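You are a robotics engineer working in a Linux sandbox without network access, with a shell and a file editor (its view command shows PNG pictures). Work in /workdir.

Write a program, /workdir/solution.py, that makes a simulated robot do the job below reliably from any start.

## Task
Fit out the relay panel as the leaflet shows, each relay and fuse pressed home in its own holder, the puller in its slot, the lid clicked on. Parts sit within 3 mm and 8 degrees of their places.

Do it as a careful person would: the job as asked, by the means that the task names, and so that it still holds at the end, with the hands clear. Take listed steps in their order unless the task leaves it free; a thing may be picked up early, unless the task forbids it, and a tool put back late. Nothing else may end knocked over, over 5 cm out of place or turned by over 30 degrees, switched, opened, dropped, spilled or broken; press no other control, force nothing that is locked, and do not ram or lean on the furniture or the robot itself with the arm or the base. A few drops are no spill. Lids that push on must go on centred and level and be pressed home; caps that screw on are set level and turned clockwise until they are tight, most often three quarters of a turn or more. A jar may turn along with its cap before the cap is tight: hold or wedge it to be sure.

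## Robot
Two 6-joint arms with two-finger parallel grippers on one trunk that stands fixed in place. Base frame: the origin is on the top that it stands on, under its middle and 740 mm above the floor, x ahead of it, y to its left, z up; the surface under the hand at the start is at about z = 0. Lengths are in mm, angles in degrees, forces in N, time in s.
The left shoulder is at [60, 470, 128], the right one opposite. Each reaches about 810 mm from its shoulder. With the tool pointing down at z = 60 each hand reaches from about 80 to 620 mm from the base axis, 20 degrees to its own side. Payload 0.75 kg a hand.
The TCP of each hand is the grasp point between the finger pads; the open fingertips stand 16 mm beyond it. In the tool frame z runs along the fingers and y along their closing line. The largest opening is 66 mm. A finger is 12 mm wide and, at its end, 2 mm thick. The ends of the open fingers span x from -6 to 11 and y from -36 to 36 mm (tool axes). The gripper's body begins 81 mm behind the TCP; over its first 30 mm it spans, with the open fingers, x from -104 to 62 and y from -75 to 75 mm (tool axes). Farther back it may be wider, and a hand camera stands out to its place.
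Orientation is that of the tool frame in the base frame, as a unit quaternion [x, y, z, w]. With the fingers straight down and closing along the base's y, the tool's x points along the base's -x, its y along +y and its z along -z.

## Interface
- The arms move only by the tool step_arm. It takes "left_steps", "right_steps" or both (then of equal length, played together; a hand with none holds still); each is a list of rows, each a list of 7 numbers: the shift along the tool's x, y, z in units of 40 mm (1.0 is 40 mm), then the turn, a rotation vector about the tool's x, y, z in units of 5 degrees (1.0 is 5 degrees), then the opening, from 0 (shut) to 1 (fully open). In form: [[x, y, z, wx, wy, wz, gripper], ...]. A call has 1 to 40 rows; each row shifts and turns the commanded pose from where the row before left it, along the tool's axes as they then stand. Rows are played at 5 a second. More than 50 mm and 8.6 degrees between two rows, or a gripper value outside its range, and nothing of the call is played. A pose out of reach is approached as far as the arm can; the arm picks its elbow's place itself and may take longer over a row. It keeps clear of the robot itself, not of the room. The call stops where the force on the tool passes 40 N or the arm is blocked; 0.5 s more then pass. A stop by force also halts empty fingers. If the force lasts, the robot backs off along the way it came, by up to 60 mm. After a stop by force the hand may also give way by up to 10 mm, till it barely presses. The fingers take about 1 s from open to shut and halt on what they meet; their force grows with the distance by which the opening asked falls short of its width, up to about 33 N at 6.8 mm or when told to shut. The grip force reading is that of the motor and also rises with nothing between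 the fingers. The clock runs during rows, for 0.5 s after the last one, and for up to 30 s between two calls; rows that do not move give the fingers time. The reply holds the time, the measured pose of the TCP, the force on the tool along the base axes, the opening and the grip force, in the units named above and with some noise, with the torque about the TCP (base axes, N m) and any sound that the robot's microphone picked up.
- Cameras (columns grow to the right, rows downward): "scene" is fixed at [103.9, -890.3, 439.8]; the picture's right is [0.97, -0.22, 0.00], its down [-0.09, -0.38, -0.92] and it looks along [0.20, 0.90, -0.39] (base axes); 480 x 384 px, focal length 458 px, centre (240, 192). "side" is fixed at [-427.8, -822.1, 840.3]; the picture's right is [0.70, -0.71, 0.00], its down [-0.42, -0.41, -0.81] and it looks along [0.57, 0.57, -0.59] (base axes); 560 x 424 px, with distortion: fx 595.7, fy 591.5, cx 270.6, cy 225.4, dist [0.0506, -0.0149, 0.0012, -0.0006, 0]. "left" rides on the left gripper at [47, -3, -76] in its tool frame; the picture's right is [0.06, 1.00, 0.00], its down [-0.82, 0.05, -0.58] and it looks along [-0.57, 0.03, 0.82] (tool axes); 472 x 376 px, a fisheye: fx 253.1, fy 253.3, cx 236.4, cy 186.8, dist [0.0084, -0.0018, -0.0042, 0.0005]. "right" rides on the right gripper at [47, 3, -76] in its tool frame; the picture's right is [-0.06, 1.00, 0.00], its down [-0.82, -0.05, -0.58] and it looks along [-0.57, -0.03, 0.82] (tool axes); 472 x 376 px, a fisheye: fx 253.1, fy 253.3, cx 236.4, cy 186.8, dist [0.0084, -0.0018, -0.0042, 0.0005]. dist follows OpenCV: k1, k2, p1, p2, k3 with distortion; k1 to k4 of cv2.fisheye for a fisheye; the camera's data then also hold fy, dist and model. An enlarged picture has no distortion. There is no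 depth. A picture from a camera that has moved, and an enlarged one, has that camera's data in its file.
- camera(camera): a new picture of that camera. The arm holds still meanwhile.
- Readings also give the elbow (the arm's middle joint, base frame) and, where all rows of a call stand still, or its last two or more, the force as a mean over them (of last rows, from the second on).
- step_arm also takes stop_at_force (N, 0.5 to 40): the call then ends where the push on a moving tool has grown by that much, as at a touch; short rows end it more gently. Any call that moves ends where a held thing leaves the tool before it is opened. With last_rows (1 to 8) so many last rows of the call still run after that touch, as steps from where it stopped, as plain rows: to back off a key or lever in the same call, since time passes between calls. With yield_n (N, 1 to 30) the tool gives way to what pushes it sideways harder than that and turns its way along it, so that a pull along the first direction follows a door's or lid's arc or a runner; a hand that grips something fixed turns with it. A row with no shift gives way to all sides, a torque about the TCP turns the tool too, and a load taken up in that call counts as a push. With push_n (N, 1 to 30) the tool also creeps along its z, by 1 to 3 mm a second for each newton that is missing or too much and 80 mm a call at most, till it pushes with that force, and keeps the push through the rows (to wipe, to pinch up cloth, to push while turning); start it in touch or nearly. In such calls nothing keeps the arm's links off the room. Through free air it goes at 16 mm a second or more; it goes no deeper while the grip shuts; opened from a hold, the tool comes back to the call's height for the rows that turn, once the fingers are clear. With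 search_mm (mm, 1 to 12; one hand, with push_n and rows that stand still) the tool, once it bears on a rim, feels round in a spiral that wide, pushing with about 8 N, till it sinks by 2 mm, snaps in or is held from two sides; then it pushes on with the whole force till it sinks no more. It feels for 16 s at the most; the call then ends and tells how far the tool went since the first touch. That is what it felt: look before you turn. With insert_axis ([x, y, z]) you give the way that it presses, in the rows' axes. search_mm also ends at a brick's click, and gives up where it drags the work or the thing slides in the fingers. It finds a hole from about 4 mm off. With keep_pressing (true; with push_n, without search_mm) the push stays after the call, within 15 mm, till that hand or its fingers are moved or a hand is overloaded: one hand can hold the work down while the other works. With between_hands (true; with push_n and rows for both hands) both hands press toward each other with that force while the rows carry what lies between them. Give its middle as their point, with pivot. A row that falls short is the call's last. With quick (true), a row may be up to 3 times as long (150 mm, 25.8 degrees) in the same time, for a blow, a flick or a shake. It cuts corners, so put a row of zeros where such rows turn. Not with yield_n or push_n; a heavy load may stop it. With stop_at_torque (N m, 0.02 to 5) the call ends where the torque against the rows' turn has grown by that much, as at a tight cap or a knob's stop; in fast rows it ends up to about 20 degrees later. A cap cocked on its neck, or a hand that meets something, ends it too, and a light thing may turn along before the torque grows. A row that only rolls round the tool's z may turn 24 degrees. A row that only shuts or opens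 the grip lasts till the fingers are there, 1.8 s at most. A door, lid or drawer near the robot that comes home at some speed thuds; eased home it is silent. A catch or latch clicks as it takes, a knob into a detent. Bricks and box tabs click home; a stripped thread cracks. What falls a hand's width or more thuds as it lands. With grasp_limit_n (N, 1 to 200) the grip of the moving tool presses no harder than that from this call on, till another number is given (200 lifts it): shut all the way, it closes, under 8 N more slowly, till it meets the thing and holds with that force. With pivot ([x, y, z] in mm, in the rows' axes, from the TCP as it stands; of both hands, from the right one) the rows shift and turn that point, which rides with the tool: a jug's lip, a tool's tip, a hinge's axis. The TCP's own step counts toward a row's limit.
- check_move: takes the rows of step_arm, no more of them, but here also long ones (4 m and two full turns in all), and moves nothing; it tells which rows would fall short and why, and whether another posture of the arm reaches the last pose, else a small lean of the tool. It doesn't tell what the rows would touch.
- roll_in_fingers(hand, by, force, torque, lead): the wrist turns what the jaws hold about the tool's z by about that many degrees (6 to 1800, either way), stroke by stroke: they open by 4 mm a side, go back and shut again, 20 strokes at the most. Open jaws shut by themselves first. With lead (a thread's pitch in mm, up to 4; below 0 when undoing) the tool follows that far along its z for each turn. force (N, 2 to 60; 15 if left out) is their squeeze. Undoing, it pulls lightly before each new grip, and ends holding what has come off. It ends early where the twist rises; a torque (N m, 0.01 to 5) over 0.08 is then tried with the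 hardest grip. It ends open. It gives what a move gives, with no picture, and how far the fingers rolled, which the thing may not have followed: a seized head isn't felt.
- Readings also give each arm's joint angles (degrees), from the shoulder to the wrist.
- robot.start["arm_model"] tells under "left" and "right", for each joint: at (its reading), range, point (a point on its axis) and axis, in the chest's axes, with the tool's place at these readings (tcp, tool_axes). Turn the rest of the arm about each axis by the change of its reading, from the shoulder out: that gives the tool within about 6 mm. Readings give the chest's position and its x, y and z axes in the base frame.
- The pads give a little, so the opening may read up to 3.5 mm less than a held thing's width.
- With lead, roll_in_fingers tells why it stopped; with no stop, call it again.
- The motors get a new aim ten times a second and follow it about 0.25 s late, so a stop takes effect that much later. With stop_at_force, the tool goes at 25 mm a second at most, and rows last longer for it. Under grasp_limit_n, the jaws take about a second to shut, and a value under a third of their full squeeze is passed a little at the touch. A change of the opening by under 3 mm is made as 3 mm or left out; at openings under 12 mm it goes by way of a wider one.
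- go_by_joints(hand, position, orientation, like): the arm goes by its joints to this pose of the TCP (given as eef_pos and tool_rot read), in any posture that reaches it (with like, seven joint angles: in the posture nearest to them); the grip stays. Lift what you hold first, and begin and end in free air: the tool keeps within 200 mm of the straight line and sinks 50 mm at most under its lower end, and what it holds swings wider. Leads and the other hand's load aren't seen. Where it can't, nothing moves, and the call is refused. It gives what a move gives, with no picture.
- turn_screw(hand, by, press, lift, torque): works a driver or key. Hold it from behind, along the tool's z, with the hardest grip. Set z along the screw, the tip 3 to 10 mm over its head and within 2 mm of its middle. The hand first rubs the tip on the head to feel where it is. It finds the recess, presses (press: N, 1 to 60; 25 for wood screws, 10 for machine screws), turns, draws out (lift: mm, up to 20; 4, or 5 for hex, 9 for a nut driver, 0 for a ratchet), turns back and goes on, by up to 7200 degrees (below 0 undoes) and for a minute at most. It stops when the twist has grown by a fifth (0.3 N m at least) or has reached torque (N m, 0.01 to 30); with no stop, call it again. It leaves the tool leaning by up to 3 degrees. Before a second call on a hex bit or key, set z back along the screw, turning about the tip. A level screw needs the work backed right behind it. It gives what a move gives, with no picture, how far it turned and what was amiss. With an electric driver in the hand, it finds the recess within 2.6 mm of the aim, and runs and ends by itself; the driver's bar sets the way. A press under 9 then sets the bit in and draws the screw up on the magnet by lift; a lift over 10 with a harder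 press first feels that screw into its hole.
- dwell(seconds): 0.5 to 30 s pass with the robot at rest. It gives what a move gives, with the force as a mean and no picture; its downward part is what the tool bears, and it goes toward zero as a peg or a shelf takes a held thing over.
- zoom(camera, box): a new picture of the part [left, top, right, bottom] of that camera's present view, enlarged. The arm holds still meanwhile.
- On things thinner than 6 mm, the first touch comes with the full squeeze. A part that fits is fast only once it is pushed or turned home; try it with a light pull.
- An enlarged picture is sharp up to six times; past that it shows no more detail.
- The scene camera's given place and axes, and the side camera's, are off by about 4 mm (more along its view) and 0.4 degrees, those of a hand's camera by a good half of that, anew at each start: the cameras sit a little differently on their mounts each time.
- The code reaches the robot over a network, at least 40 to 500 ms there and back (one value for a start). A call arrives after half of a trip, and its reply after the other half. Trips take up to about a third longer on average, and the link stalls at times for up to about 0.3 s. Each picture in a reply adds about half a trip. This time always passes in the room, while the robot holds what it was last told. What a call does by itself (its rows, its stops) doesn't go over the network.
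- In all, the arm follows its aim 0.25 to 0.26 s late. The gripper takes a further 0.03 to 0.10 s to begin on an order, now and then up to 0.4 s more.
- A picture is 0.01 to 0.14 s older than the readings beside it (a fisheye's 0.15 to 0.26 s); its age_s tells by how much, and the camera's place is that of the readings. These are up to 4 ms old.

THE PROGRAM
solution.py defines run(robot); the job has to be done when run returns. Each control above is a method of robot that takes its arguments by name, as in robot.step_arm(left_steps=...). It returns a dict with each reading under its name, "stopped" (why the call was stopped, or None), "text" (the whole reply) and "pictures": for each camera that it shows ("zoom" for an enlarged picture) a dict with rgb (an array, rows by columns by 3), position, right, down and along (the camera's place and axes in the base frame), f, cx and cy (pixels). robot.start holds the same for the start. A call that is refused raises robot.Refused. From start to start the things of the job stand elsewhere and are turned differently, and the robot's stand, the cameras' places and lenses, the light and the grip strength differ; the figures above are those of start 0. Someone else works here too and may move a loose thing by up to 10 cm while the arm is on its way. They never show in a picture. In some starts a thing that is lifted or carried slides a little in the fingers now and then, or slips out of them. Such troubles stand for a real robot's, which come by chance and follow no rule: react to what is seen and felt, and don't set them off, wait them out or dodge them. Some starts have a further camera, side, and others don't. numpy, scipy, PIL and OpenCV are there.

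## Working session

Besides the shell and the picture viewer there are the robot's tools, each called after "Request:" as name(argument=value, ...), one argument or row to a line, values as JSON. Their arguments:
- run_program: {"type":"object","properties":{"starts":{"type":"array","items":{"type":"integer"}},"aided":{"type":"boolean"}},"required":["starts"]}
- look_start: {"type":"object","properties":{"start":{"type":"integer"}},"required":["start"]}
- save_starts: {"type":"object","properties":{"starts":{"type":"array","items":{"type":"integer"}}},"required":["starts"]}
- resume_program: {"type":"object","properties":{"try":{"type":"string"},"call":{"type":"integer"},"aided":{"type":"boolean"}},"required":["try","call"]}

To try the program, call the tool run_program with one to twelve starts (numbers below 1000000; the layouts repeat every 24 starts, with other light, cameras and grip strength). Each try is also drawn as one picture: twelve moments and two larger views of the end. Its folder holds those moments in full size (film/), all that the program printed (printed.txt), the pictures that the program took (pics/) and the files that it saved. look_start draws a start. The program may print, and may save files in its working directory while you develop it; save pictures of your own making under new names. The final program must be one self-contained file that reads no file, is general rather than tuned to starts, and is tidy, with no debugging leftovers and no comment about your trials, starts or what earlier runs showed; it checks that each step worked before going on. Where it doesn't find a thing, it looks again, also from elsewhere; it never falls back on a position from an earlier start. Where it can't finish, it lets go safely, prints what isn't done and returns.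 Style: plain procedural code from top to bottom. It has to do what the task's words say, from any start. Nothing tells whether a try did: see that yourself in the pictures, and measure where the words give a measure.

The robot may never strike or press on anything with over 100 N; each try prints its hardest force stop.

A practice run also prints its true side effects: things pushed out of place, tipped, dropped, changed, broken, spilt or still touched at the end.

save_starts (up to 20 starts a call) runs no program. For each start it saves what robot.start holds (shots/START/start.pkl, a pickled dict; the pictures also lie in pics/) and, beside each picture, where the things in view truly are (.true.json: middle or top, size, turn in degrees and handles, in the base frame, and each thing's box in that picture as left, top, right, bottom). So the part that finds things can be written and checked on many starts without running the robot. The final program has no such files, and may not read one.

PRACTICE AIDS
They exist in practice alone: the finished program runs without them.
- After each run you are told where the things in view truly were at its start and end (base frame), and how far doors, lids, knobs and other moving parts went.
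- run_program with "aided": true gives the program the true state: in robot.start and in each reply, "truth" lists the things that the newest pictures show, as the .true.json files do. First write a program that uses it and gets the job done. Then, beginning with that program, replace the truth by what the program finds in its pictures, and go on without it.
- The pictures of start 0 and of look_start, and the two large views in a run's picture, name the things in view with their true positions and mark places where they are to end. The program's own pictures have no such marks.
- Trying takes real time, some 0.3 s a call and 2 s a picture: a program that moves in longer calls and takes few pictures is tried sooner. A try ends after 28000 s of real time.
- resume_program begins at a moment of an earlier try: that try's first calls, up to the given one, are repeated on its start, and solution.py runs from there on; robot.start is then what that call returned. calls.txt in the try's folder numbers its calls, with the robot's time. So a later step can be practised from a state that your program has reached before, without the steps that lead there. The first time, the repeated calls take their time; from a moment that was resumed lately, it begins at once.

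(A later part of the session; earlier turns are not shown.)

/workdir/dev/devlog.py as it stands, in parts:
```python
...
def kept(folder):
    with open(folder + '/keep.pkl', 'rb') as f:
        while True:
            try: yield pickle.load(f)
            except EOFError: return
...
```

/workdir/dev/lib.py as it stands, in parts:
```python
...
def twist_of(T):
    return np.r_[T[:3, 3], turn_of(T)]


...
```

```bash
cd /workdir/dev; cat src/65_plan.py src/90_main.py
```

```text
# ---------------------------------------------------------------- choosing grips and places
# A part lies on its side, so it is taken with the tool leaning far over its head. Then it hangs
# blades down from a tool that leans the other way. If it doesn't lie right for that, it is moved first.

FINGERTIP = lattice([-1.8, 8.2], [0], [16])
CHANCE = np.random.default_rng(0)


def joint_cost(hand, T, rise):
    """Little if the joints are far from their ends at a pose and above it; infinite if they can't get there."""
    q = joints_for(hand, T)
    if not within_limits(q):
        return np.inf
    q = np.array([q, joints_for(hand, shifted(T, UP * rise))])
    spare = np.degrees(np.minimum(q - JOINT_LOW, JOINT_HIGH - q)).min(0)
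    return float(np.exp((JOINT_RESERVE - spare) / 7).sum()) if np.all(spare > 0.6) else np.inf


def room_cost(hand, T, opening, boxes):
    """Little if the hand has room at a pose, where its tips may touch what lies under them; infinite if not."""
    points, raised = hand_points(opening), shifted(T, 2 * UP)
    margins, q = 0.06 * (16 - points[:, 2]), joints_for(hand, raised)
    if not within_limits(q) or clearance(hand, q, boxes, points, margins) < 1.2:
        return np.inf
    return 1.5 * np.exp(-(distances(apply(raised, points), boxes) - margins).min() / 5) + 3 * np.exp(-foot_room(hand, q, points) / 5)


def allowed(hand, T, opening):
    """Whether the robot lets the hand come so near its own foot. It judges by the fingers as they stand."""
    if foot_room(hand, joints_for(hand, T), hand_points(opening)) > 16:
        return True
    if abs(ARM[hand]["width"] - opening) > 2:
        set_grip(hand, opening)
    start, above = ARM[hand]["q"], joints_for(hand, shifted(T, 110 * UP))
    if not np.all(np.isfinite(above)):
        return False
    poses = [ARM[hand]["command"]] + [forward(hand, start + (above - start) * share) for share in np.linspace(0.2, 1, 5)]
    poses.append(forward(hand, joints_for(hand, T)))
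    rows = [row_between(A, B, ARM[hand]["grip"]) for A, B in zip(poses, poses[1:])]
    return "robot's body" not in LINK["robot"].check_move(**{hand + "_steps": rows})["text"]


def grip_pose(kind, P, R, point):
    """The tool pose whose pads hold a point of a part, raised if the fingertips would be lower than the part."""
    T = pose(R, apply(P, point) - R @ PAD)
    lowest = apply(P, part_points(kind))[:, 2].min()
    return shifted(T, UP * max(0, lowest - 0.3 - apply(T, FINGERTIP)[:, 2].min()))


def grip_width(kind, in_hand):
    w, t, body = KINDS[kind]["body"]
    return (w, t, body + blade_block(kind)[2])[int(np.abs(in_hand[1, :3]).argmax())]


def corner_width(kind, in_hand):
    """The width over the corners of a part that lies askew between the fingers."""
    return max(grip_width(kind, in_hand), np.abs(in_hand[1, :3]) @ KINDS[kind]["body"])


def best_opening(hand, T, width, boxes):
    """The cost of taking or leaving a part at a pose, and how far to open for it."""
    if distances(apply(shifted(T, 2 * UP), hand_points(width - 3)[:2 * len(FINGER)]), boxes).min() < 1:
        return np.inf, width
    roomy = room_cost(hand, T, width + 10, boxes)
    return (roomy, width + 10) if roomy < np.inf else (room_cost(hand, T, width + 5.5, boxes) + 1, width + 5.5)


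def setting_cost(hand, kind, goal, in_hand, boxes):
    """The cost of setting a part home with a grip; more if a little slip would spoil it, or the other hand can't watch."""
    T, opening = shifted(goal, UP * max(KINDS[kind]["short"], 0)) @ inv(in_hand), grip_width(kind, in_hand) + 6
    cost = joint_cost(hand, T, 40) + 4 * max(0, SIDE[hand] * T[1, 2])
    if cost < np.inf:
        cost += room_cost(hand, T, opening, boxes)
    for pitch in (-6, -3, 3, 6) if cost < np.inf else ():
        slipped = T @ twist_about(PAD, [0, 0, 0, 0, pitch, 0])
        cost += 0.8 * (not within_limits(joints_for(hand, shifted(slipped, 30 * UP))))
        cost += 0.5 * (abs(pitch) == 6 and distances(apply(shifted(slipped, 2 * UP), hand_points(opening)), boxes).min() < 2)
    return cost


def direct_plans(kind, P, index, boxes):
    """The ways to take a part and set it home in one go, cheapest first: cost, hand, tool pose, opening, goal."""
    plans, upright = [], P[2, 2] > 0.9
    tilts = {0: 0, 15: 0.1, -15: 0.2, 27: 0.3, -27: 0.5, 38: 0.5, -38: 0.8} if upright else {38: 0, 44: 0.3, 33: 0.7, -48: 2, 27: 0.2, 25: 0.3, 23.5: 0.4}
    for axis in KINDS[kind]["axes"]:
        for yaw in ((90, 270), (0, 180))[axis]:
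            for tilt, dislike in tilts.items():
                R = P[:3, :3] @ tool_turn(yaw, tilt)
                if R[2, 2] > (-0.35 if P[2, 3] > 19 else -0.5) or abs(R[2, 1]) > 0.1:
                    continue
                T = grip_pose(kind, P, R, UP * KINDS[kind]["hold"])
                for hand in HANDS:
                    reach = joint_cost(hand, T, 45)
                    for goal in [holder_pose(index, k) for k in (0, 1)] if reach < np.inf else []:
                        setting = setting_cost(hand, kind, goal, inv(T) @ P, boxes)
                        if setting < np.inf:
                            taking, opening = best_opening(hand, T, KINDS[kind]["body"][axis], boxes)
                            plans.append((dislike + reach + setting + taking, hand, T, opening, goal))
    return sorted((plan for plan in plans if plan[0] < np.inf), key=lambda plan: plan[0])


def moving_grips(kind, P, boxes, skews=(0,)):
    """The ways to take a part just to move it, cheapest first: cost, hand, tool pose, opening."""
    size, grips = KINDS[kind]["body"], []
    top = apply(P, part_points(kind))[:, 2].max()
    for axis, sign, skew in [(a, sign, skew) for a in range(3) for sign in (1, -1) for skew in skews if abs(P[2, a]) < 0.62]:
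        y = rz(np.radians(skew)) @ P[:3, axis] * sign
        z = (y[2] * y - UP) / np.sqrt(1 - y[2] ** 2)
        middle = UP * (size[2] - blade_block(kind)[2] * (axis == 2)) / 2
        along = np.cross(y, z) @ P[:3, :3]
        for tilt in (0, 15, -15, 30, -30, 42, -42, -50, -56):
            R = np.stack([np.cross(y, z), y, z], 1) @ ry(np.radians(tilt))
            for hand in HANDS:
                for slide, lift in ((0, 0), (0, 2), (0.2, 0), (-0.2, 0), (0, 5), (0.2, 3), (-0.2, 3), (0, 9)):
                    T = shifted(grip_pose(kind, P, R, middle + slide * along * size), lift * UP)
                    reach = joint_cost(hand, T, 30)
                    if reach == np.inf:
                        break
                    taking, opening = best_opening(hand, T, corner_width(kind, inv(T) @ P), boxes)
                    if taking < np.inf and apply(T, FINGERTIP)[:, 2].min() < top - 3:
                        dislike = abs(tilt) / 50 + 3 * (axis == 2) + 3 * abs(slide) + lift / 5 + abs(skew) / 8
                        grips.append((reach + taking + dislike, hand, T, opening))
                        break
    return sorted(grips, key=lambda grip: grip[0])


def put_pose(kind, S, in_hand):
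    """The tool pose that lays a part down, or lets it fall a very little; None if the fingers are in the way."""
    T = S @ inv(in_hand)
    sunk = max(0, floor_at(middle_of(kind, S)) - 0.3 - apply(T, FINGERTIP)[:, 2].min())
    return shifted(T, UP * sunk) if sunk < 3.5 and T[2, 2] < -0.5 else None


def resting_spots(part, boxes):
    """Free places on the table. A large fuse may also lie on a rack, where the tool can lean farther over it."""
    spots = lattice(np.arange(90, 480, 12), np.arange(-480, 481, 12), [0])
    radius = KINDS[part["kind"]]["blob"]
    spots = spots[distances(spots + 8 * UP, boxes) > radius + 25]
    unmarked = cv2.distanceTransform(np.uint8(MAP["edges"] < 0.5), cv2.DIST_L2, 3) * CELL
    clear = unmarked[cells_of(spots)] > radius + 16
    spots = spots[clear] if clear.sum() > 100 else spots
    taken = [other["place"] for other in PARTS if other is not part and other["place"] is not None]
    for frame, half in ROOM["racks"] if part["kind"] == "maxi" else []:
        tops = apply(frame, lattice(np.arange(-18, -3, 2), np.linspace(-1, 1, 40) * (half[1] - 28), half[2:]))
        spots = np.concatenate([spots, tops[np.linalg.norm(tops[:, None] - taken, axis=2).min(1) > 60]])
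    return spots


def resting_plan(part, index, grips, boxes):
    """The best of the grips (cost, hand, pose in the hand, ...) and a free place from which the part can go home."""
    kind, here, spots = part["kind"], part["place"], resting_spots(part, boxes)
    plans, makeshifts = [], []
    for x, y, floor in spots[CHANCE.integers(len(spots), size=4000)]:
        S = lying(kind, x, y, floor, CHANCE.uniform(0, 360), kind in ("cube", "micro", "puller") and CHANCE.random() < 0.5)
        if kind == "puller" and CHANCE.random() < 0.5:
            S = pose(rz(CHANCE.uniform(0, 2 * np.pi)), [x, y, 0])
        puts = []
        for grip in grips:
            for side in (S, S @ pose(rz(np.pi), 0)):
                T = put_pose(kind, side, grip[2])
                if T is not None and np.linalg.norm(T[:2, 3] - shoulder(grip[1])[:2]) > 220:
                    turned = np.degrees(np.arccos(np.clip(side[2, :3] @ part["pose"][2, :3], -1, 1)))
                    puts.append((grip[0] + joint_cost(grip[1], T, 30) + turned / 60 + np.hypot(x - here[0], y - here[1]) / 400, grip, T, side))
        for cost, grip, T, side in sorted(puts, key=lambda put: put[0])[:2]:
            cost += room_cost(grip[1], T, grip_width(kind, grip[2]) + 10, boxes) if cost < np.inf else 0
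            if cost < np.inf:
                onward = direct_plans(kind, side, index, boxes)
                if onward:
                    plans.append((cost + 2 * onward[0][0] + floor / 17, grip, T, side))
                makeshifts.append((cost + min(joint_cost(other_than(grip[1]), T, 30), 3) + abs(y) / 40, grip, T, side))
                break
        if len(plans) >= 30:
            break
    return min(plans or makeshifts, key=lambda plan: plan[0], default=None)


def fingertip_poses(spot, hands, boxes, onward=0.0, across=(0, 0, 0)):
    """The poses that put shut fingertips on a spot and let them go on by a shift, best first: hand, pose, point of touch.
    The tips' long side is best laid across the given direction."""
    corners, choices = lattice([-1.8, 8.2], [-2, 2], [16]), []
    for hand in hands:
        for yaw, tilt, lean in lattice(range(0, 360, 15), [0, 10, -10, 20, -20, 30, -30, 40, -40, 46, -48, -56], [0, 15, -15]):
            R = PANEL["pose"][:3, :3] @ tool_turn(yaw, tilt, lean)
            point = corners[corners @ R[2] < (corners @ R[2]).min() + 0.1].mean(0)
            T = pose(R, spot - R @ point)
            cost = joint_cost(hand, T, 35) + abs(tilt) / 30 + abs(lean) / 12 + min(yaw % 90, -yaw % 90) / 60
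            cost += 0.5 * hands.index(hand) + 1.5 * abs(R[:, 0] @ across)
            if cost < np.inf:
                choices.append((cost + np.abs(joints_for(hand, T) - ARM[hand]["q"]).max() / 4, hand, T, point))
    for _, hand, T, point in sorted(choices, key=lambda choice: choice[0]):
        if all(room_cost(hand, shifted(T, onward * share), 0, boxes) < np.inf for share in (0, 0.5, 1)) and allowed(hand, T, 0):
            yield hand, T, point


# ---------------------------------------------------------------- the job

PATIENCE = 9000


def make_room(part):
    """Looks at the part's neighbours, or else moves the nearest one away; tells whether anything changed."""
    if not moving_grips(part["kind"], part["pose"], obstacles(loose=False)):
        return False
    near = [other for other in PARTS if other is not part and other["kind"] not in ("lid", "puller")
            and other["place"] is not None and np.linalg.norm(other["place"] - part["place"]) < 75]
    for other in sorted(near, key=lambda o: (o["pose"] is not None, np.linalg.norm(o["place"] - part["place"]))):
        if other["pose"] is None:
            look_at(other)
            return True
        holder = [k for k, (name, *_) in enumerate(HOLDERS) if name == other["name"] and k not in PANEL["filled"]]
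        if look_at(other) is other and move(other, holder[0]):
            return True
    return False


def work_free(part, index):
    """Drags a part that no square grip reaches, or takes it askew, by turns; tells whether there was a way."""
    part["dragged"] = not part.get("dragged") and drag(part)
    return part["dragged"] or move(part, index, (11, -11, 22, -22)) or drag(part)


def fit(name, index):
    """Brings a part of that name home to a holder (the lid has no index); tells whether it sits there."""
    for _ in range(16):
        part = find(name) if LINK["clock"] < PATIENCE else None
        if part is None:
            return False
        kind = part["kind"]
        if part.get("failures", 0) % 6 == 5 and kind not in ("lid", "puller") and drag(part):
            part["failures"] += 1
            continue
        plans = direct_plans(kind, part["pose"], index, obstacles(part)) if is_level(part["pose"]) else []
        plans.sort(key=lambda plan: plan[0] + CHANCE.uniform(0, part.get("failures", 0)))
        plan = next((plan for plan in plans[:6] if allowed(*plan[1:4])), None)
        if plan is None or (plan[0] > 3.5 or part.get("failures", 0) % 3 == 2) and kind not in ("lid", "puller") and not part.get("staged"):
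            part["staged"] = True
            if kind != "lid" and (move(part, index) or plan is None and (make_room(part) or work_free(part, index))):
                continue
            if plan is None:
                return False
        _, hand, T, opening, goal = plan
        say("direct", hand, plan[0], round(np.degrees(np.arccos(-T[2, 2]))))  # dev
        if take(hand, part, T, opening):
            if not set_in(hand, part, goal):
                put_aside(hand, part, index)
            elif kind == "puller" or went_home() or press_home(part, [hand, other_than(hand)]):
                PARTS[:] = [other for other in PARTS if other is not part]
                ROOM["seated"] += part_boxes(part)[:1]
                PANEL["filled"][index] = True
                return True
        part.update(failures=part.get("failures", 0) + 1, staged=False)
    return False


def run(robot):
    wake_arms(robot)
    draw_panel()
    PARTS[:] = [dict(name=name, kind=kind, colour=colour_of(name), place=None, pose=None)
                for name, kind, *_ in HOLDERS + [("lid", "lid")]]
    if not get_bearings():
        print("Nothing is done: the panel, the racks or the leaflet could not be made out.")
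        return
    fit_all()


def fit_all():
    for index, (name, *_) in list(enumerate(HOLDERS)) * 2:
        if index not in PANEL["filled"]:
            mark(index)  # dev
            fit(name, index)
    if len(PANEL["filled"]) == len(HOLDERS):
        mark(None)  # dev
        fit("lid", None)
    for hand in HANDS:
        go_home(hand)
    print("Not done: " + ", ".join(part["name"] for part in PARTS) if PARTS else "The panel is fitted out and closed.")
```

```bash
cd /workdir/dev; cat src/70_insert.py; cat devlog.py; cat build.py
```

```text
# ---------------------------------------------------------------- taking and leaving

def hover_over(hand, T):
    """The lowest pose over a working pose at which the opened hand is clear of everything, or as clear as it gets."""
    boxes, points, hover, best = obstacles(), hand_points(66), shifted(T, 25 * UP), -np.inf
    for height in (25, 35, 45, 60, 80, 110):
        q = joints_for(hand, shifted(T, height * UP))
        if best > 18 or not within_limits(q):
            break
        room = clearance(hand, q, boxes, points)
        if room > best + 1.5:
            hover, best = shifted(T, height * UP), room
    return hover


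def lift_off(hand, T):
    """Takes the hand straight up from a working pose."""
    here, hover = tool_at(hand), hover_over(hand, T)
    follow(hand, line_path(hand, here, shifted(here, 9 * UP), 4) + line_path(hand, shifted(here, 9 * UP), hover), rest=0)


def ease_off(hand):
    """Takes the load off a hand that bears on something."""
    for _ in range(8):
        if ARM[hand]["force"][2] < 3.5:
            break
        play(hand, [shifted(ARM[hand]["command"], UP * np.clip(ARM[hand]["force"][2] / 8, 0.6, 3))])
    return not bearing(hand)


def holding(hand, part):
    return ARM[hand]["width"] > min(grip_width(part["kind"], part["in_hand"]), KINDS[part["kind"]]["body"][2]) - 4


def still_there(hand, part):
    """A last look from over the part, since it may have been moved while the hand was on its way."""
    kind, P = part["kind"], part["pose"]
    view = prepared(photo(hand, part["place"], 90), part["colour"])
    T = fit_part([view], kind, P, (2, 1.5, 1), (P, [0.7, 0.7, 0.7, 1, 1, 1]))
    merit = judge([view], kind, T) @ MERIT
    say("there", merit, middle_of(kind, T) - part["place"])  # dev
    keep("there", pic=view["picture"], T=T, kind=kind, merit=merit)  # dev
    doubted, part["doubted"] = part.get("doubted"), part["place"]
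    return merit > (0.35 if kind in ("lid", "puller") else 0.6) or (doubted is not None and np.linalg.norm(doubted - part["place"]) < 3)


def take(hand, part, T, opening):
    """Picks the part up; tells whether the hand holds it."""
    kind, P = part["kind"], part["pose"]
    ARM[hand]["grip"] = opening / 66
    if not travel(hand, hover_over(hand, T), rest=2) or not still_there(hand, part):
        return False
    over = apply(P, part_points(kind))[:, 2].max() - apply(T, FINGERTIP)[:, 2].min()
    slope = -T[2, 1] * T[:3, 1] * [1, 1, 0]
    if miss(hand, T, PAD)[2] > over + 14:
        go_line(hand, shifted(T, (UP + slope) * (over + 9)), 8)
    arrived = creep(hand, shifted(T, slope * over), PAD, over + 2, 1.0)
    for share in (0.66, 0.33) if np.linalg.norm(slope) > 0.05 else ():
        arrived = arrived and creep(hand, shifted(T, slope * over * share), PAD, over * share, 1.5)
    if arrived and not creep(hand, T, PAD, 0.4, 2.0):
        arrived = miss(hand, T, PAD)[2] < min(3.5, over - 2) and ease_off(hand)
    part["in_hand"] = shifted(inv(T) @ P, -(miss(hand, T, PAD) @ T[:3, :3]) * [1, 0, 1])
    say("take", hand, arrived, miss(hand, T, PAD), opening)  # dev
    if arrived:
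        set_grip(hand, 0)
        say("width", ARM[hand]["width"], grip_width(kind, part["in_hand"]))  # dev
    held = arrived and holding(hand, part) and ARM[hand]["width"] < corner_width(kind, part["in_hand"]) + 2
    if not held:
        set_grip(hand, opening)
    lift_off(hand, T)
    if held and holding(hand, part):
        wipe(part)
        part.update(doubted=None, taken=True)
        return True
    return False


def put(hand, part, T):
    """Lays the held part down at a tool pose and lets it go; tells whether it got there."""
    kind = part["kind"]
    hover = hover_over(hand, T)
    if not (travel(hand, shifted(hover, 8 * UP), part) and go_line(hand, shifted(T, 6 * UP), 10) and holding(hand, part)):
        return False
    creep(hand, T, PAD, 0, 3.0)
    ease_off(hand)
    set_pose(part, shifted(T, miss(hand, T, PAD) * [1, 1, 0]) @ part["in_hand"])
    set_grip(hand, corner_width(kind, part["in_hand"]) + 10)
    lift_off(hand, T)
    return True


def letting_down(hand, part):
    """A tool pose that brings a part, however askew it is held, as low as it gets over a free place."""
    boxes, choices = obstacles(part), []
    held = apply(part["in_hand"], part_points(part["kind"]))
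    spots = resting_spots(part, boxes)
    for spot in spots[CHANCE.integers(len(spots), size=600)]:
        R = tool_turn(CHANCE.uniform(0, 360), CHANCE.uniform(-55, 55))
        middle, lowest = R @ held.mean(0), (np.r_[held, FINGERTIP] @ R[2]).min()
        T = pose(R, spot - [*middle[:2], lowest])
        cost = joint_cost(hand, T, 30) + (middle[2] - lowest) / 2 + spot[2]
        if cost < np.inf:
            choices.append((cost + room_cost(hand, T, ARM[hand]["width"] + 10, boxes), len(choices), T))
    return min(choices)[2]


def put_aside(hand, part, index):
    """Gets rid of a part that is still in the hand; unless it is laid down neatly, its place is forgotten."""
    for _ in range(3):
        if not holding(hand, part):
            break
        if part["kind"] == "lid":
            plan = (0, None, part["pose"] @ inv(part["in_hand"]))
        else:
            plan = resting_plan(part, index, [(0, hand, part["in_hand"])], obstacles(part))
        if plan and put(hand, part, plan[2]):
            return
        if part["kind"] != "lid" and put(hand, part, letting_down(hand, part)):
            part["pose"] = None
            return
    if holding(hand, part):
        here = tool_at(hand)
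        go_line(hand, shifted(here, -UP * apply(here, FINGERTIP)[:, 2].min()), 5, free=False, stop_at_force=10)
        set_grip(hand, ARM[hand]["width"] + 10)
        go_line(hand, here, 5)
    say("LOST", part["name"])  # dev
    set_pose(part, None)
    survey()


def move(part, index, skews=(0,)):
    """Lays a part where it can be taken to its holder from; tells whether there was a grip for that."""
    kind, P, boxes = part["kind"], part["pose"], obstacles(part)
    choices = moving_grips(kind, P, boxes, skews)[:60]
    for most in (6, 20):
        grips = []
        for cost, hand, T, opening in choices:
            if sum(grip[1] == hand for grip in grips) < most and allowed(hand, T, opening):
                grips.append((cost + CHANCE.uniform(0, part.get("failures", 0)), hand, inv(T) @ P, T, opening))
        plan = resting_plan(part, index, grips, boxes) if grips else None
        if plan is not None:
            break
    else:
        return False
    _, (_, hand, _, T, opening), _, S = plan
    say("move", hand, plan[0], plan[1][0], round(np.degrees(np.arccos(-T[2, 2]))), middle_of(kind, S))  # dev
    if not take(hand, part, T, opening):
        part["failures"] = part.get("failures", 0) + 1
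        return True
    laid = put_pose(kind, S, part["in_hand"])
    if not put(hand, part, plan[2] if laid is None else laid):
        put_aside(hand, part, index)
    return True


def drag(part):
    """Draws a part that no grip can reach toward the open under shut fingertips; tells whether there was a way.
    One that stands on its head is left alone, since the fingertips would wedge between its blades."""
    kind, boxes = part["kind"], obstacles(part)
    points, upward = apply(part["pose"], part_points(kind)) + 2 * UP, np.abs(part["pose"][2, :3])
    top = part["place"] + UP * KINDS[kind]["body"][upward.argmax()] / 2 / upward.max()
    ways = []
    for heading in np.radians(np.arange(0, 360, 10)) if part["pose"][2, 2] > -0.7 else []:
        shift = 45 * rz(heading)[:, 0]
        room = np.array([distances(points + shift * share, boxes).min() for share in np.arange(28) / 9])
        room *= np.minimum.accumulate(room) > min(room[0], 5) - 0.5
        if room[9:].max() > 10:
            ways.append((min(room[9], 35) - np.linalg.norm((top + shift)[:2] - [260, 250 * np.sign(top[1])]) / 4
                         - 3 * np.argmax(room[9:] > 10), shift))
    for _, shift in sorted(ways, key=lambda way: -way[0]):
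        for hand, T, point in fingertip_poses(top, HANDS, boxes, shift):
            ARM[hand]["grip"] = 0.0
            if travel(hand, shifted(T, 32 * UP)) and go_line(hand, shifted(T, 10 * UP), 8):
                creep(hand, T, point, 2, 1.0)
                pressed = shifted(T, -5 * UP)
                follow(hand, line_path(hand, tool_at(hand), pressed, 2) + line_path(hand, pressed, shifted(pressed, shift), 3), free=False)
                say("drag", hand, shift, miss(hand, shifted(T, shift), point))  # dev
                lift_off(hand, shifted(T, shift))
                part.update(pose=None, place=part["place"] + 0.8 * shift)
                return True
    return False


# ---------------------------------------------------------------- setting a part into its holder

def watch(hand, target, working):
    """Puts the hand's camera where it sees aslant under the other hand, which is to take the working poses."""
    other, points, choices = other_than(hand), hand_points(66), []
    boxes = obstacles(more=[b for T in working for b in arm_boxes(other, joints_for(other, T))])
    leaning = np.arctan2(*-working[0][1::-1, 2])
    ARM[hand]["grip"] = 1.0
    for bearing in np.radians(np.arange(0, 360, 15)):
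        off = np.degrees(np.arccos(np.cos(bearing - leaning))) if working[0][2, 2] > -0.98 else 125
        for rise, distance in lattice([28, 36, 46], [190, 240, 300], [0])[:, :2] if off > 70 else []:
            ray = rz(bearing) @ ry(-np.radians(rise))[:, 0]
            for yaw, tilt in lattice(np.degrees(bearing) + np.array([0, 150, 180, 210]), [-25, -10, 50], [0])[:, :2]:
                T = pose(tool_turn(yaw, tilt), 0)
                T[:3, 3] = target + ray * distance - T[:3, :3] @ LENS
                seen = apply(inv(T @ ARM[hand]["mount"]), target)
                q = joints_for(hand, T)
                if abs(seen[0]) < 0.55 * seen[2] and -0.6 * seen[2] < seen[1] < 0.5 * seen[2] and within_limits(q, JOINT_RESERVE + 2):
                    cost = 0.4 * abs(off - 125) + 0.6 * rise + 0.12 * distance + 0.1 * np.degrees(np.abs(q - ARM[hand]["q"])).max()
                    choices.append((cost, len(choices), T, q))
    around = target + lattice([-16, 16], [-16, 16], [-20, 20])
    for _, _, T, q in sorted(choices)[:200]:
        if (not behind_fingers(apply(inv(T), around), LENS, 66).any() and clearance(hand, q, boxes, points) > 30
                and travel(hand, T, rest=2, beside=True)):
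            return True
    go_home(hand)
    return False


def view_on_panel(hand, target, span, colour):
    """A close view whose camera is placed by the panel's marks around the target."""
    picture = photo(hand, target, span)
    view = prepared(picture, colour, on_table=False)
    C = fine_panel(picture, inv(PANEL["pose"]) @ view["camera"], (2.5, 1.5), (0.6, 0.05), 3)[0]
    return dict(view, camera=PANEL["pose"] @ C)


def inspect(hand, part, watched):
    """Measures how the part sits in the hand; gives how well that agrees, and the error of the hand's reckoned pose."""
    kind = part["kind"]
    target = middle_of(kind, tool_at(hand) @ part["in_hand"])
    views = [view_on_panel(h, target, span, part["colour"]) for h, span in ((hand, 100), (other_than(hand), 90))[:1 + watched]]
    tool = views[0]["camera"] @ inv(ARM[hand]["mount"])
    views[0]["free"][:] = 1
    for view in views:
        view.update(holder=tool, opening=ARM[hand]["width"])
    along_fingers = np.abs(part["in_hand"][1, :3])
    spread = np.r_[2.0 - 1.3 * along_fingers, 0.8 + 4 * along_fingers]
    poses, merits = [], []
    for slips in (lattice([0], [0, 4, -4, 8, -8, 14, -14], [0]), lattice([-4, 0, 4], np.arange(-28, 29, 8), [-4, 0, 4])):
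        for x, pitch, z in slips:
            start = tool @ twist_about(PAD, [x, 0, z, 0, pitch, 0]) @ part["in_hand"]
            poses.append(fit_part(views, kind, start, (3, 2, 1.5, 1, 0.7), (start, spread)))
            merits.append(judge(views, kind, poses[-1]) @ [1, 0.3, 0.5, 0])
        if max(merits) > 0.8:
            break
    say("inspect", watched, max(merits), twist_of(inv(tool @ part["in_hand"]) @ poses[int(np.argmax(merits))]), apply(tool @ inv(tool_at(hand)), target) - target)  # dev
    part["in_hand"] = inv(tool) @ poses[int(np.argmax(merits))]
    keep("inspect", pics=[v["picture"] for v in views], cams=[v["camera"] for v in views], tool=tool, T=tool @ part["in_hand"], kind=kind, col=part["colour"], opening=ARM[hand]["width"], merit=max(merits))  # dev
    return max(merits), tool @ inv(tool_at(hand))


def push_down(hand, T, point, least, step, most):
    """Lowers a point of the tool, and presses harder by steps once it bears on something, up to a force.
    Ends sooner if it stands so high over its place or a part is heard to go home; gives that height."""
    gained, presses = 0.0, 0
    for _ in range(45):
        before, force = miss(hand, T, point)[2], ARM[hand]["force"][2]
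        if before < least or force > most or presses * step > most + 3 or went_home():
            break
        if force < 4:
            moved = nudge(hand, T, point, 1.0, slack=0.15)
        else:
            moved = nudge(hand, T, point, gained, pressing(hand, ARM[hand]["q"], point, step), slack=0.3)
        gained = np.clip(before - miss(hand, T, point)[2], 0, 1.5)
        presses += force >= 4 and gained < 1
        TRACE.append([force >= 4, *miss(hand, T, point), ARM[hand]["force"][2]])  # dev
        if not moved:
            break
    return miss(hand, T, point)[2]


def went_home():
    """Whether a part was heard to go home, and not to come out again."""
    return [sound for sound in ["pop"] + LINK["heard"] if sound in ("snap", "click", "pop")][-1] != "pop"


def work_in(hand, part, goal):
    """Feels the part into its holder and pushes it most of the way; tells whether it seems to have gone in."""
    size = KINDS[part["kind"]]
    T, tip = goal @ inv(part["in_hand"]), apply(part["in_hand"], -size["blades"][3] * UP)
    LINK["heard"] = []
    go_line(hand, shifted(T, UP * (size["way"] + 8)), 3)
    n = LINK["robot"].n; TRACE.clear()  # dev
    if not creep(hand, T, tip, size["way"] + 3, size["aim"], 2.0):
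        return False
    say("hover", LINK["robot"].n - n, miss(hand, T, tip) @ goal[:3, :3], turn_of(inv(T) @ tool_at(hand)))  # dev
    height = push_down(hand, T, tip, size["way"] - 2.2, 3, size["probe"])
    if height < size["way"] - 2.2:
        height = push_down(hand, T, tip, size["short"], 3, size["push"])
    say("work", *[np.r_[(t[1:4] @ goal[:3, :3])[:2], size["way"] - t[3], t[4]].round(1).tolist() for k, t in enumerate(TRACE) if t[0] or k + 1 == len(TRACE) or TRACE[k + 1][0]])  # dev
    keep("work", trace=TRACE, kind=part["kind"])  # dev
    relax(hand)
    return went_home() or height < size["held"]


def stands_in(hand, part, goal, watched):
    """Whether a small fuse, which turns easily in the grip, is seen to stand upright in its slots."""
    _, error = inspect(hand, part, watched)
    off = twist_of(inv(goal) @ error @ tool_at(hand) @ part["in_hand"])
    say("stands", off)  # dev
    return went_home() or bool(np.all(np.abs(off) < [2.0, 2.0, 4.2, 14, 6, 6]))


def let_go(hand, part, T):
    """Opens as wide as the neighbours allow and takes the hand off without brushing the part."""
    width, here, boxes = grip_width(part["kind"], part["in_hand"]), tool_at(hand), obstacles(part)
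    set_grip(hand, width + next((by for by in (14, 10) if room_cost(hand, shifted(here, UP), width + by + 3, boxes) < np.inf), 6))
    if abs(miss(hand, here, PAD) @ here[:3, 1]) > 1.5:
        go_line(hand, here, free=False)
    go_home(other_than(hand))
    lift_off(hand, T)


def set_in(hand, part, goal):
    """Takes the held part to its holder and works it in; tells whether it is left there."""
    kind, way, other = part["kind"], KINDS[part["kind"]]["way"], other_than(hand)
    above = shifted(goal @ inv(part["in_hand"]), UP * (way + 12))
    if not (any(holding(hand, part) and travel(hand, shifted(above, by * UP), part) for by in (26, 17, 8))
            and go_line(hand, above, 8, rest=2) and holding(hand, part)):
        return False
    framed = above
    watched = watch(other, middle_of(kind, above @ part["in_hand"]), [above, shifted(above, -UP * (way + 12))])
    for aside in ((0, 0), (0, 0), (0, 0.6), (0, -0.6), (0.9, 0), (-0.9, 0)):
        if not holding(hand, part):
            break
        merit, error = inspect(hand, part, watched)
        aim = inv(error) @ goal @ twist([*aside, 0, 0, 0, 0])
        T = aim @ inv(part["in_hand"])
        lowest = shifted(T, UP * (max(KINDS[kind]["short"], 0) + 1))
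        if merit < 0.35 or room_cost(hand, lowest, grip_width(kind, part["in_hand"]) + 6, obstacles(part)) == np.inf:
            break
        above = shifted(T, UP * (way + 12))
        if np.linalg.norm(turn_of(inv(framed) @ above)) > 6:
            framed = above
            watched = watch(other, middle_of(kind, above @ part["in_hand"]), [above, T, tool_at(hand)])
        if work_in(hand, part, aim) and (kind != "mini" or went_home() or stands_in(hand, part, goal, watched)):
            set_pose(part, goal)
            let_go(hand, part, T)
            return True
        go_line(hand, above, 5, rest=2)
    go_home(other)
    lift_off(hand, tool_at(hand))
    return False


def press_home(part, hands):
    """Presses on the part's head with shut fingertips; tells whether it went home."""
    size, P = KINDS[part["kind"]], part["pose"]
    poses = fingertip_poses(apply(P, UP * size["body"][2]), hands, obstacles(part), across=P[:3, 0] * (size["body"][1] < 6))
    for most, (hand, T, point) in zip((size["push"], 36, 42), poses):
        ARM[hand]["grip"] = 0.0
        if not (travel(hand, shifted(T, 32 * UP)) and go_line(hand, shifted(T, 12 * UP), 8)):
            continue
        creep(hand, T, point, 6, 0.8)
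        TRACE.clear()  # dev
        height = push_down(hand, T, point, -2, 6, most)
        say("press", hand, round(np.degrees(np.arccos(-T[2, 2]))), np.round([t[3] for t in TRACE if t[0]], 1), miss(hand, T, point), ARM[hand]["force"], LINK["heard"])  # dev
        lift_off(hand, T)
        if went_home() or (most > 30 and abs(height) < 1.3):
            return True
        if height < -2 or height > size["way"]:
            break
    return False
TRACE = []  # dev

import pickle, time, os, traceback
np.set_printoptions(precision=1, suppress=True, linewidth=200)
LIMIT = 5200
class Late(BaseException): pass
class Proxy:
    def __init__(s, robot):
        s.r = robot; s.start = robot.start; s.Refused = robot.Refused; s.log = []; s.n = 0; s.clock = 0; s.t0 = time.time()
    def __getattr__(s, name):
        f = getattr(s.r, name)
        def call(**kw):
            s.n += 1
            if time.time() - s.t0 > LIMIT: raise Late()
            r = f(**kw)
            s.log.append(dict(n=s.n, name=name, kw=kw, r={k: v for k, v in r.items() if k != 'pictures'}))
            s.last = r; s.clock = r.get('clock', s.clock)
            if r.get('stopped') or 'out of reach' in r['text']: say('STOP', list(kw)[0], r.get('stopped'), r['text'][:150].replace('\n',' '))
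            for l in r['text'].split('\n'):
                if 'sound' in l or 'heard' in l: say('SOUND', l)
            return r
        return call
KEEP = []
def say(*a):
    r = LINK['robot']; open('trace.txt', 'a').write(' '.join([f'{r.n}/{r.clock:.0f}'] + [f'{x:.2f}' if isinstance(x, (float, np.floating)) else str(x) for x in a]) + '\n')
def keep(name, **kw):
    for p in kw.get('pics', []) + ([kw['pic']] if 'pic' in kw else []):
        if 'jpg' not in p: p['jpg'] = cv2.imencode('.jpg', p['rgb'], [1, 95])[1]
    slim = lambda p: {k: v for k, v in p.items() if k != 'rgb'}
    if 'pics' in kw: kw['pics'] = [slim(p) for p in kw['pics']]
    if 'pic' in kw: kw['pic'] = slim(kw['pic'])
    with open('keep.pkl', 'ab') as f: pickle.dump(dict(name=name, n=LINK['robot'].n, **kw), f)
def state(): return pickle.loads(pickle.dumps(dict(ARM=ARM, PANEL={k: v for k, v in PANEL.items() if k not in ('marks', 'whole', 'sights')}, ROOM=ROOM, PARTS=PARTS, MAP={k: v.astype(np.float16) if k in ('colours', 'edges') else v for k, v in MAP.items()})))
def mark(index):
    say('=====', index, HOLDERS[index][0] if index is not None else 'lid'); keep('mark', index=index, st=state())
def restore(st):
    draw_panel()
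    for k, v in st.items():
        if k == 'PARTS': PARTS[:] = v
        else: globals()[k].update({a: b.astype(np.float32) if getattr(b, 'dtype', 0) == np.float16 else b for a, b in v.items()})
def kept(folder):
    with open(folder + '/keep.pkl', 'rb') as f:
        while True:
            try: yield pickle.load(f)
            except EOFError: return
def resume_at(robot, folder, index):
    LINK.update(robot=robot, heard=[]); restore([k for k in kept('/workdir/runs/' + folder) if k['name'] == 'mark' and k['index'] == index][0]['st']); note(robot.start)
    for h in HANDS: resync(h)
real_fit = fit
def fit(name, index):
    try: return real_fit(name, index)
    except Exception:
        say('CRASH', traceback.format_exc()[-700:]); LINK['crashes'] = LINK.get('crashes', 0) + 1
        if LINK['crashes'] > 3: raise
        for h in HANDS:
            resync(h)
            if ARM[h]['grip'] < .01: set_grip(h, 40)
            go_line(h, shifted(tool_at(h), 40 * UP))
real_run = run
def run(robot):
    p = Proxy(robot); t = time.time(); c = time.process_time()
    try: globals().get('main', real_run)(p)
    except Late: print('late')
    except Exception: print(traceback.format_exc()[-100:]); say('CRASH', traceback.format_exc()[-900:])
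    finally:
        pickle.dump(dict(log=p.log), open('log.pkl', 'wb'))
        print('calls', p.n, 'clock', round(p.clock), 'real', round(time.time() - t), 'cpu', round(time.process_time() - c))
import sys,glob,os
d=os.path.dirname(os.path.abspath(__file__))
src=''.join(open(f).read() for f in sorted(glob.glob(d+'/src/*.py')))
clean=''.join(l for l in src.splitlines(True) if not l.rstrip().endswith('# dev'))
open(d+'/lib.py','w').write(clean)
if len(sys.argv)>1:
    open(d+'/../solution.py','w').write(clean if sys.argv[1]=='final' else src+''.join(open(d+'/'+f).read() for f in sys.argv[1:]))
```

```bash
cd /workdir/dev; cat q15.py; cat fk.py; ls ../runs | tail -40
```

```text
from m1 import *
import re
out=[]
for d in sorted(glob.glob('/workdir/runs/03[3678]_start*')):
    if d.endswith('037_start20'): continue
    put(next(k for k in kept(d.split('/')[-1]) if k['name']=='map')['st']); py,px=PANEL['pose'][1,3],PANEL['pose'][0,3]; c=[];t=[];bx=[];seen=set()
    for e in pickle.load(open(d+'/log.pkl','rb'))['log']:
        r=e['r']
        if 'left_elbow' not in r: continue
        q=inverse('left',read_pose(r,'left'))+ARM['left']['offsets']
        corner=shoulder('left')+(rz(-q[0])@ry(q[1]))[:,2]*300; c.append((corner[1]-py,e['n'])); P=apply(forward('left',q),hand_points(66)); t.append((P[:,1].max()-py,e['n'])); bx.append(P[:,0].max()-px)
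        m=re.search(r'hardest press of base, trunk or arm so far: (\d+)',r['text'])
        if m and m.group(1) not in seen: seen.add(m.group(1)); print('   PRESS',d[-11:],e['n'],m.group(1),'corner',round(corner[1]-py),'hand',round(t[-1][0]),[l[:130] for l in r['text'].split('\n') if 'leant' in l or 'stopped' in l])
    out.append((d[-11:],round(py),round(np.nanmax([x[0] for x in c])),round(np.nanmax([x[0] for x in t])),round(np.nanmax(bx))))
print(sorted(out,key=lambda o:-o[2])[:10]); print(sorted(out,key=lambda o:-o[3])[:8]); print(sorted(out,key=lambda o:-o[4])[:4])
# kinematic stand-in with perception stubbed, to catch crashes
import sys,pickle,os; sys.path.insert(0,'/workdir'); os.chdir('/tmp')
import numpy as np, solution as S
from solution import *
n=int(sys.argv[1])
class Fake:
    class Refused(Exception): pass
    def __init__(s):
        s.start=pickle.load(open(f'/workdir/shots/{n}/start.pkl','rb')); s.T={h:read_pose(s.start,h) for h in HANDS}; s.g={h:1 for h in HANDS}; s.t=0; s.w={}
        s.M={h:inv(s.T[h])@stated_camera(s.start['pictures'][h]) for h in HANDS}
    def at(s,h):
        q=inverse(h,s.T[h]); return forward(h,q-lag(h,q,ARM[h].get('way',0))+ARM[h]['bias'])
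    def reply(s):
        r=dict(stopped=None,text='',clock=s.t)
        for h in HANDS: T=s.at(h); r.update({h+'_eef_pos':T[:3,3],h+'_tool_rot':Rotation.from_matrix(T[:3,:3]).as_quat(),h+'_grip_width':max(66*s.g[h],s.w.get(h,0)),h+'_contact_force':[0,0,0]})
        return r
    def step_arm(s,**kw):
        for h in HANDS:
            for r in kw.get(h+'_steps',[]):
                assert np.linalg.norm(r[:3])*40<=50 and np.linalg.norm(r[3:6])*5<=8.6,r
                s.T[h]=s.T[h]@twist(np.r_[np.array(r[:3])*40,np.array(r[3:6])*5]); s.t+=.2
                if r[6]==0 and s.g[h]>0: s.w[h]=66*s.g[h]-10
                if r[6]>0: s.w[h]=0
                s.g[h]=r[6]
        s.t+=.7
        return s.reply()
    def check_move(s,**k): return dict(text='')
    def camera(s,camera,box=None):
        C=s.at(camera)@s.M[camera]; p=dict(s.start['pictures'][camera],position=C[:3,3],right=C[:3,0],down=C[:3,1],along=C[:3,2])
        return dict(pictures={camera:p,'zoom':p},text='')
    zoom=camera
    def go_by_joints(s,hand,position,orientation,like=None):
        s.T[hand]=pose(Rotation.from_quat(orientation).as_matrix(),position); return s.reply()
def bearings():
    st=pickle.load(open('/workdir/dev/st.pkl','rb'))[n]; PANEL['pose']=st['PANEL']['pose']
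    for h in HANDS: ARM[h]['tint']=np.ones(3)
    furnish(); ROOM.update(racks=[],seated=[]); MAP.update(pickle.load(open(f'/tmp/map{n}.pkl','rb'))); MAP.update(wrong=[],heights=np.zeros(MAP_SHAPE)); (find_leaflet() and find_racks()); spot_all(); return True
S.get_bearings=bearings
S.recognise=lambda pics,p,th:(p['kind'],p['colour'],p['pose'] if p['pose'] is not None else lying(p['kind'],*p['place'][:2],floor_at(p['place']),CHANCE.uniform(0,360)))
rf=S.fit_part; S.fit_part=lambda v,k,T,*a,**kw:(rf(v,k,T,*a,**kw),T)[1]
rj=S.judge; S.judge=lambda *a:(rj(*a),np.ones(4))[1]
rp=S.press_home; S.press_home=lambda *a:(rp(*a),True)[1]
open('trace.txt','w'); open('keep.pkl','w'); S.run(Fake())
033_start4
033_start5
033_start6
033_start7
033_start8
033_start9
034_start0
034_start1
035_start0
035_start1
036_start12
036_start13
036_start14
036_start15
036_start16
036_start17
036_start25
036_start27
036_start30
036_start32
036_start33
036_start35
037_start18
037_start19
037_start20
037_start21
037_start22
037_start23
037_start28
037_start34
037_start39
037_start41
037_start56
037_start57
038_start18
038_start19
038_start20
038_start28
038_start34
038_start41
```

```bash
cd /workdir/dev; cat > q16.py <<'E'
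from m1 import *
for d in sorted(glob.glob('/workdir/runs/03[367]_start*')):
    try: st=next(k for k in kept(d.split('/')[-1]) if k['name']=='map')['st']
    except Exception as e: continue
    print(d.split('/')[-1], twist_of(st['PANEL']['pose'])[[0,1,5]].round(1), twist_of(st['MAP']['leaflet'])[[0,1,5]].round(0))
E
python3 q16.py; ls ../shots/7/pics ../runs/038_start28 | head -30
```

```text
033_start0 [301.5 -30.4   0.2] [ 490. -146.   -1.]
033_start1 [298.9  70.2  -0. ] [502. -52.   1.]
033_start10 [295.7 -32.2   0.1] [440. -40.   2.]
033_start11 [292.1 -31.   -0.3] [ 466. -178.    4.]
033_start2 [298.7 -28.6   0.1] [ 498. -138.    1.]
033_start3 [298.4  68.3  -0.4] [488.  32.  -1.]
033_start4 [293.  -31.4  -0.6] [ 462. -104.    0.]
033_start5 [294.1 -28.7   0.4] [478. -62.   1.]
033_start6 [297.7  74.7   0.7] [490.   4.   4.]
033_start7 [291.7 -80.9  -0.3] [ 484. -196.   -6.]
033_start8 [296.4 -31.7  -0.2] [ 498. -106.   -2.]
033_start9 [295.4  69.2  -0.5] [456.  12.   1.]
036_start12 [298.3  69.5  -0. ] [472.  -8.  -5.]
036_start13 [295.   71.3   0.5] [486. -70.  -9.]
036_start14 [297.4 -30.2  -0.3] [ 484. -184.    6.]
036_start15 [295.9 -27.4   0.8] [ 502. -142.   -1.]
036_start16 [295.5  69.4  -0.5] [488. -30.  -1.]
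036_start17 [248.1  20.7  -0.3] [460. -82.   2.]
036_start25 [298.8  70.3  -0. ] [502. -52.   1.]
036_start27 [298.7  68.   -0.4] [490.  64.  -1.]
036_start30 [297.4  74.6   0.6] [488.  14.   4.]
036_start32 [296.2 -31.6  -0.2] [ 498. -100.   -2.]
036_start33 [295.2  69.6  -0.5] [458.  -4.   1.]
036_start35 [291.9 -31.2  -0.3] [ 466. -186.    4.]
037_start18 [293.  -30.3  -0.4] [508. -88.   0.]
037_start19 [292.8  71.8   0.5] [490.  18.   6.]
037_start20 [297.3 118.2   0.3] [470.   6.   1.]
037_start21 [291.7  69.4  -0.4] [488.  22.   5.]
037_start22 [298.4  22.4   0.4] [478. -44.   6.]
037_start23 [246.1  19.9  -0.1] [444. -82.   3.]
037_start28 [293.3 -31.6  -0.6] [ 462. -106.    0.]
037_start34 [295.9 -32.3   0.1] [440. -42.   2.]
037_start39 [296.  -27.5   0.8] [ 502. -144.   -1.]
037_start41 [247.9  20.5  -0.3] [460. -80.   2.]
037_start56 [296.3 -31.7  -0.2] [ 498. -100.   -2.]
037_start57 [295.2  69.2  -0.5] [458.  -4.   1.]
../runs/038_start28:
calls.txt
film
film.png
keep.pkl
log.pkl
pics
printed.txt
solution.py
trace.txt

../shots/7/pics:
000_left.json
000_left.png
000_left.true.json
000_right.json
000_right.png
000_right.true.json
000_scene.json
000_scene.png
000_scene.true.json
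000_side.json
000_side.png
000_side.true.json
```

```bash
cd /workdir/dev; cp -r src src_ctx10b; cat ed.py m1.py; grep -h "upright puller" ../runs/03[678]*/trace.txt | awk '{print $4}' | tr '\n' ' '; cat q8.py
```

```text
def sub(f,a,b):
    f='/workdir/dev/src/'+f; s=open(f).read(); assert s.count(a)==1,(f,a,s.count(a)); open(f,'w').write(s.replace(a,b))
def between(f,a,b,new):
    f='/workdir/dev/src/'+f; s=open(f).read(); i=s.index(a); j=s.index(b,i) if b else len(s); open(f,'w').write(s[:i]+new+s[j:])
from dv import *
import re
def cases():
    W={}
    for s in range(12):
        for l in open(f'/workdir/runs/033_start{s}/trace.txt'):
            m=re.match(r'\S+ see mini white (\S+) \S+ \[(.*)\]',l)
            if m and float(m.group(1))>.95: W.setdefault(s,np.array(m.group(2).split(),float))
    for d in sorted(glob.glob('/workdir/runs/033_start*')+glob.glob('/workdir/runs/028_start*')):
        s=int(d.split('start')[1]); k=next(k for k in kept(d.split('/')[-1]) if k['name']=='map')
        T=dict(truth(s)); T.setdefault('small white fuse',W.get(s)); yield d.split('/')[-1],k['st'],T
def put(st):
    for k,v in st.items():
        if k=='PARTS': PARTS[:]=[dict(p) for p in v]
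        else: getattr(lib,k).update({a:b.astype(np.float32) if getattr(b,'dtype',0)==np.float16 else b for a,b in v.items()})
if __name__=='__main__':
    C=list(cases()); pickle.dump(C,open('/tmp/cases.pkl','wb')); rows=[]
    for name in ('grey relay','small white fuse'):
        a=[];b=[]
        for d,st,T in C:
            if not d.startswith('033'): continue
            put(st); i,j=((T[name][:2]-MAP_LOW)/CELL).round().astype(int); p=[p for p in PARTS if p['name']==name][0]
            crop=lambda M:cv2.resize(np.ascontiguousarray(np.pad(M,((20,20),(20,20),(0,0)))[i:i+41,j:j+41][::-1,::-1]),(100,100),interpolation=cv2.INTER_NEAREST)
            im=crop(np.uint8(np.clip(MAP['colours'][...,::-1]*190,0,255))); ok=p['place'] is not None and np.linalg.norm((p['place']-T[name])[:2])<18
            cv2.putText(im,d[9:]+('' if ok else ' X'),(2,12),0,.4,(0,0,255)); a.append(im); b.append(crop(np.uint8(np.dstack([MAP['edges']]*3)*255)))
        rows+=[np.hstack(a),np.hstack(b)]
    cv2.imwrite('/tmp/a.png',np.vstack(rows))
0.56 0.58 0.47 0.22 0.18 0.66 0.52 0.52 0.54 0.54 0.52 0.64 0.50 0.45 0.50 0.53 0.59 0.47 0.50 0.48 0.48 0.54 0.50 0.54 from dv import *
import time
def last_look(run,n):
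    K,L=state_at(run,n); lk=[k for k in K if k['name']=='look' and k['found']][-1]
    kind,col,T=lk['found']; p=min([p for p in PARTS if (p['kind'],p['colour'])==(kind,col)],key=lambda p:np.linalg.norm(p['place']-T[:3,3]) if p['place'] is not None else 999); set_pose(p,T); return p
if __name__=='__main__':
  for run,n,i in (('037_start18',1014,10),('037_start41',879,9),('037_start28',1190,13),('036_start32',1240,13),('036_start32',1518,16),('036_start15',117,0),('036_start13',1434,16),('033_start10',71,0),('033_start0',655,6),('033_start11',1323,12)):
    p=last_look(run,n); b=obstacles(p); print(run,p['name'],p['place'].round())
    for skews,most in (((0,),6),((0,),20),((11,-11,22,-22),12)):
        t=time.time(); G=moving_grips(p['kind'],p['pose'],b,skews)
        if G:
            grips=[(c,h,inv(T)@p['pose'],T,o) for c,h,T,o in G[:most]]
            pl=resting_plan(p,i,grips,b)
            print('   ',skews,most,len(G),[(round(g[0],1),g[1][0],round(np.degrees(np.arccos(-g[2][2,2]))),round(g[3]),round(foot_room(g[1],joints_for(g[1],g[2]),hand_points(g[3])))) for g in G[:4]],pl and round(pl[0],1),round(time.time()-t,1))
            if pl: break
```

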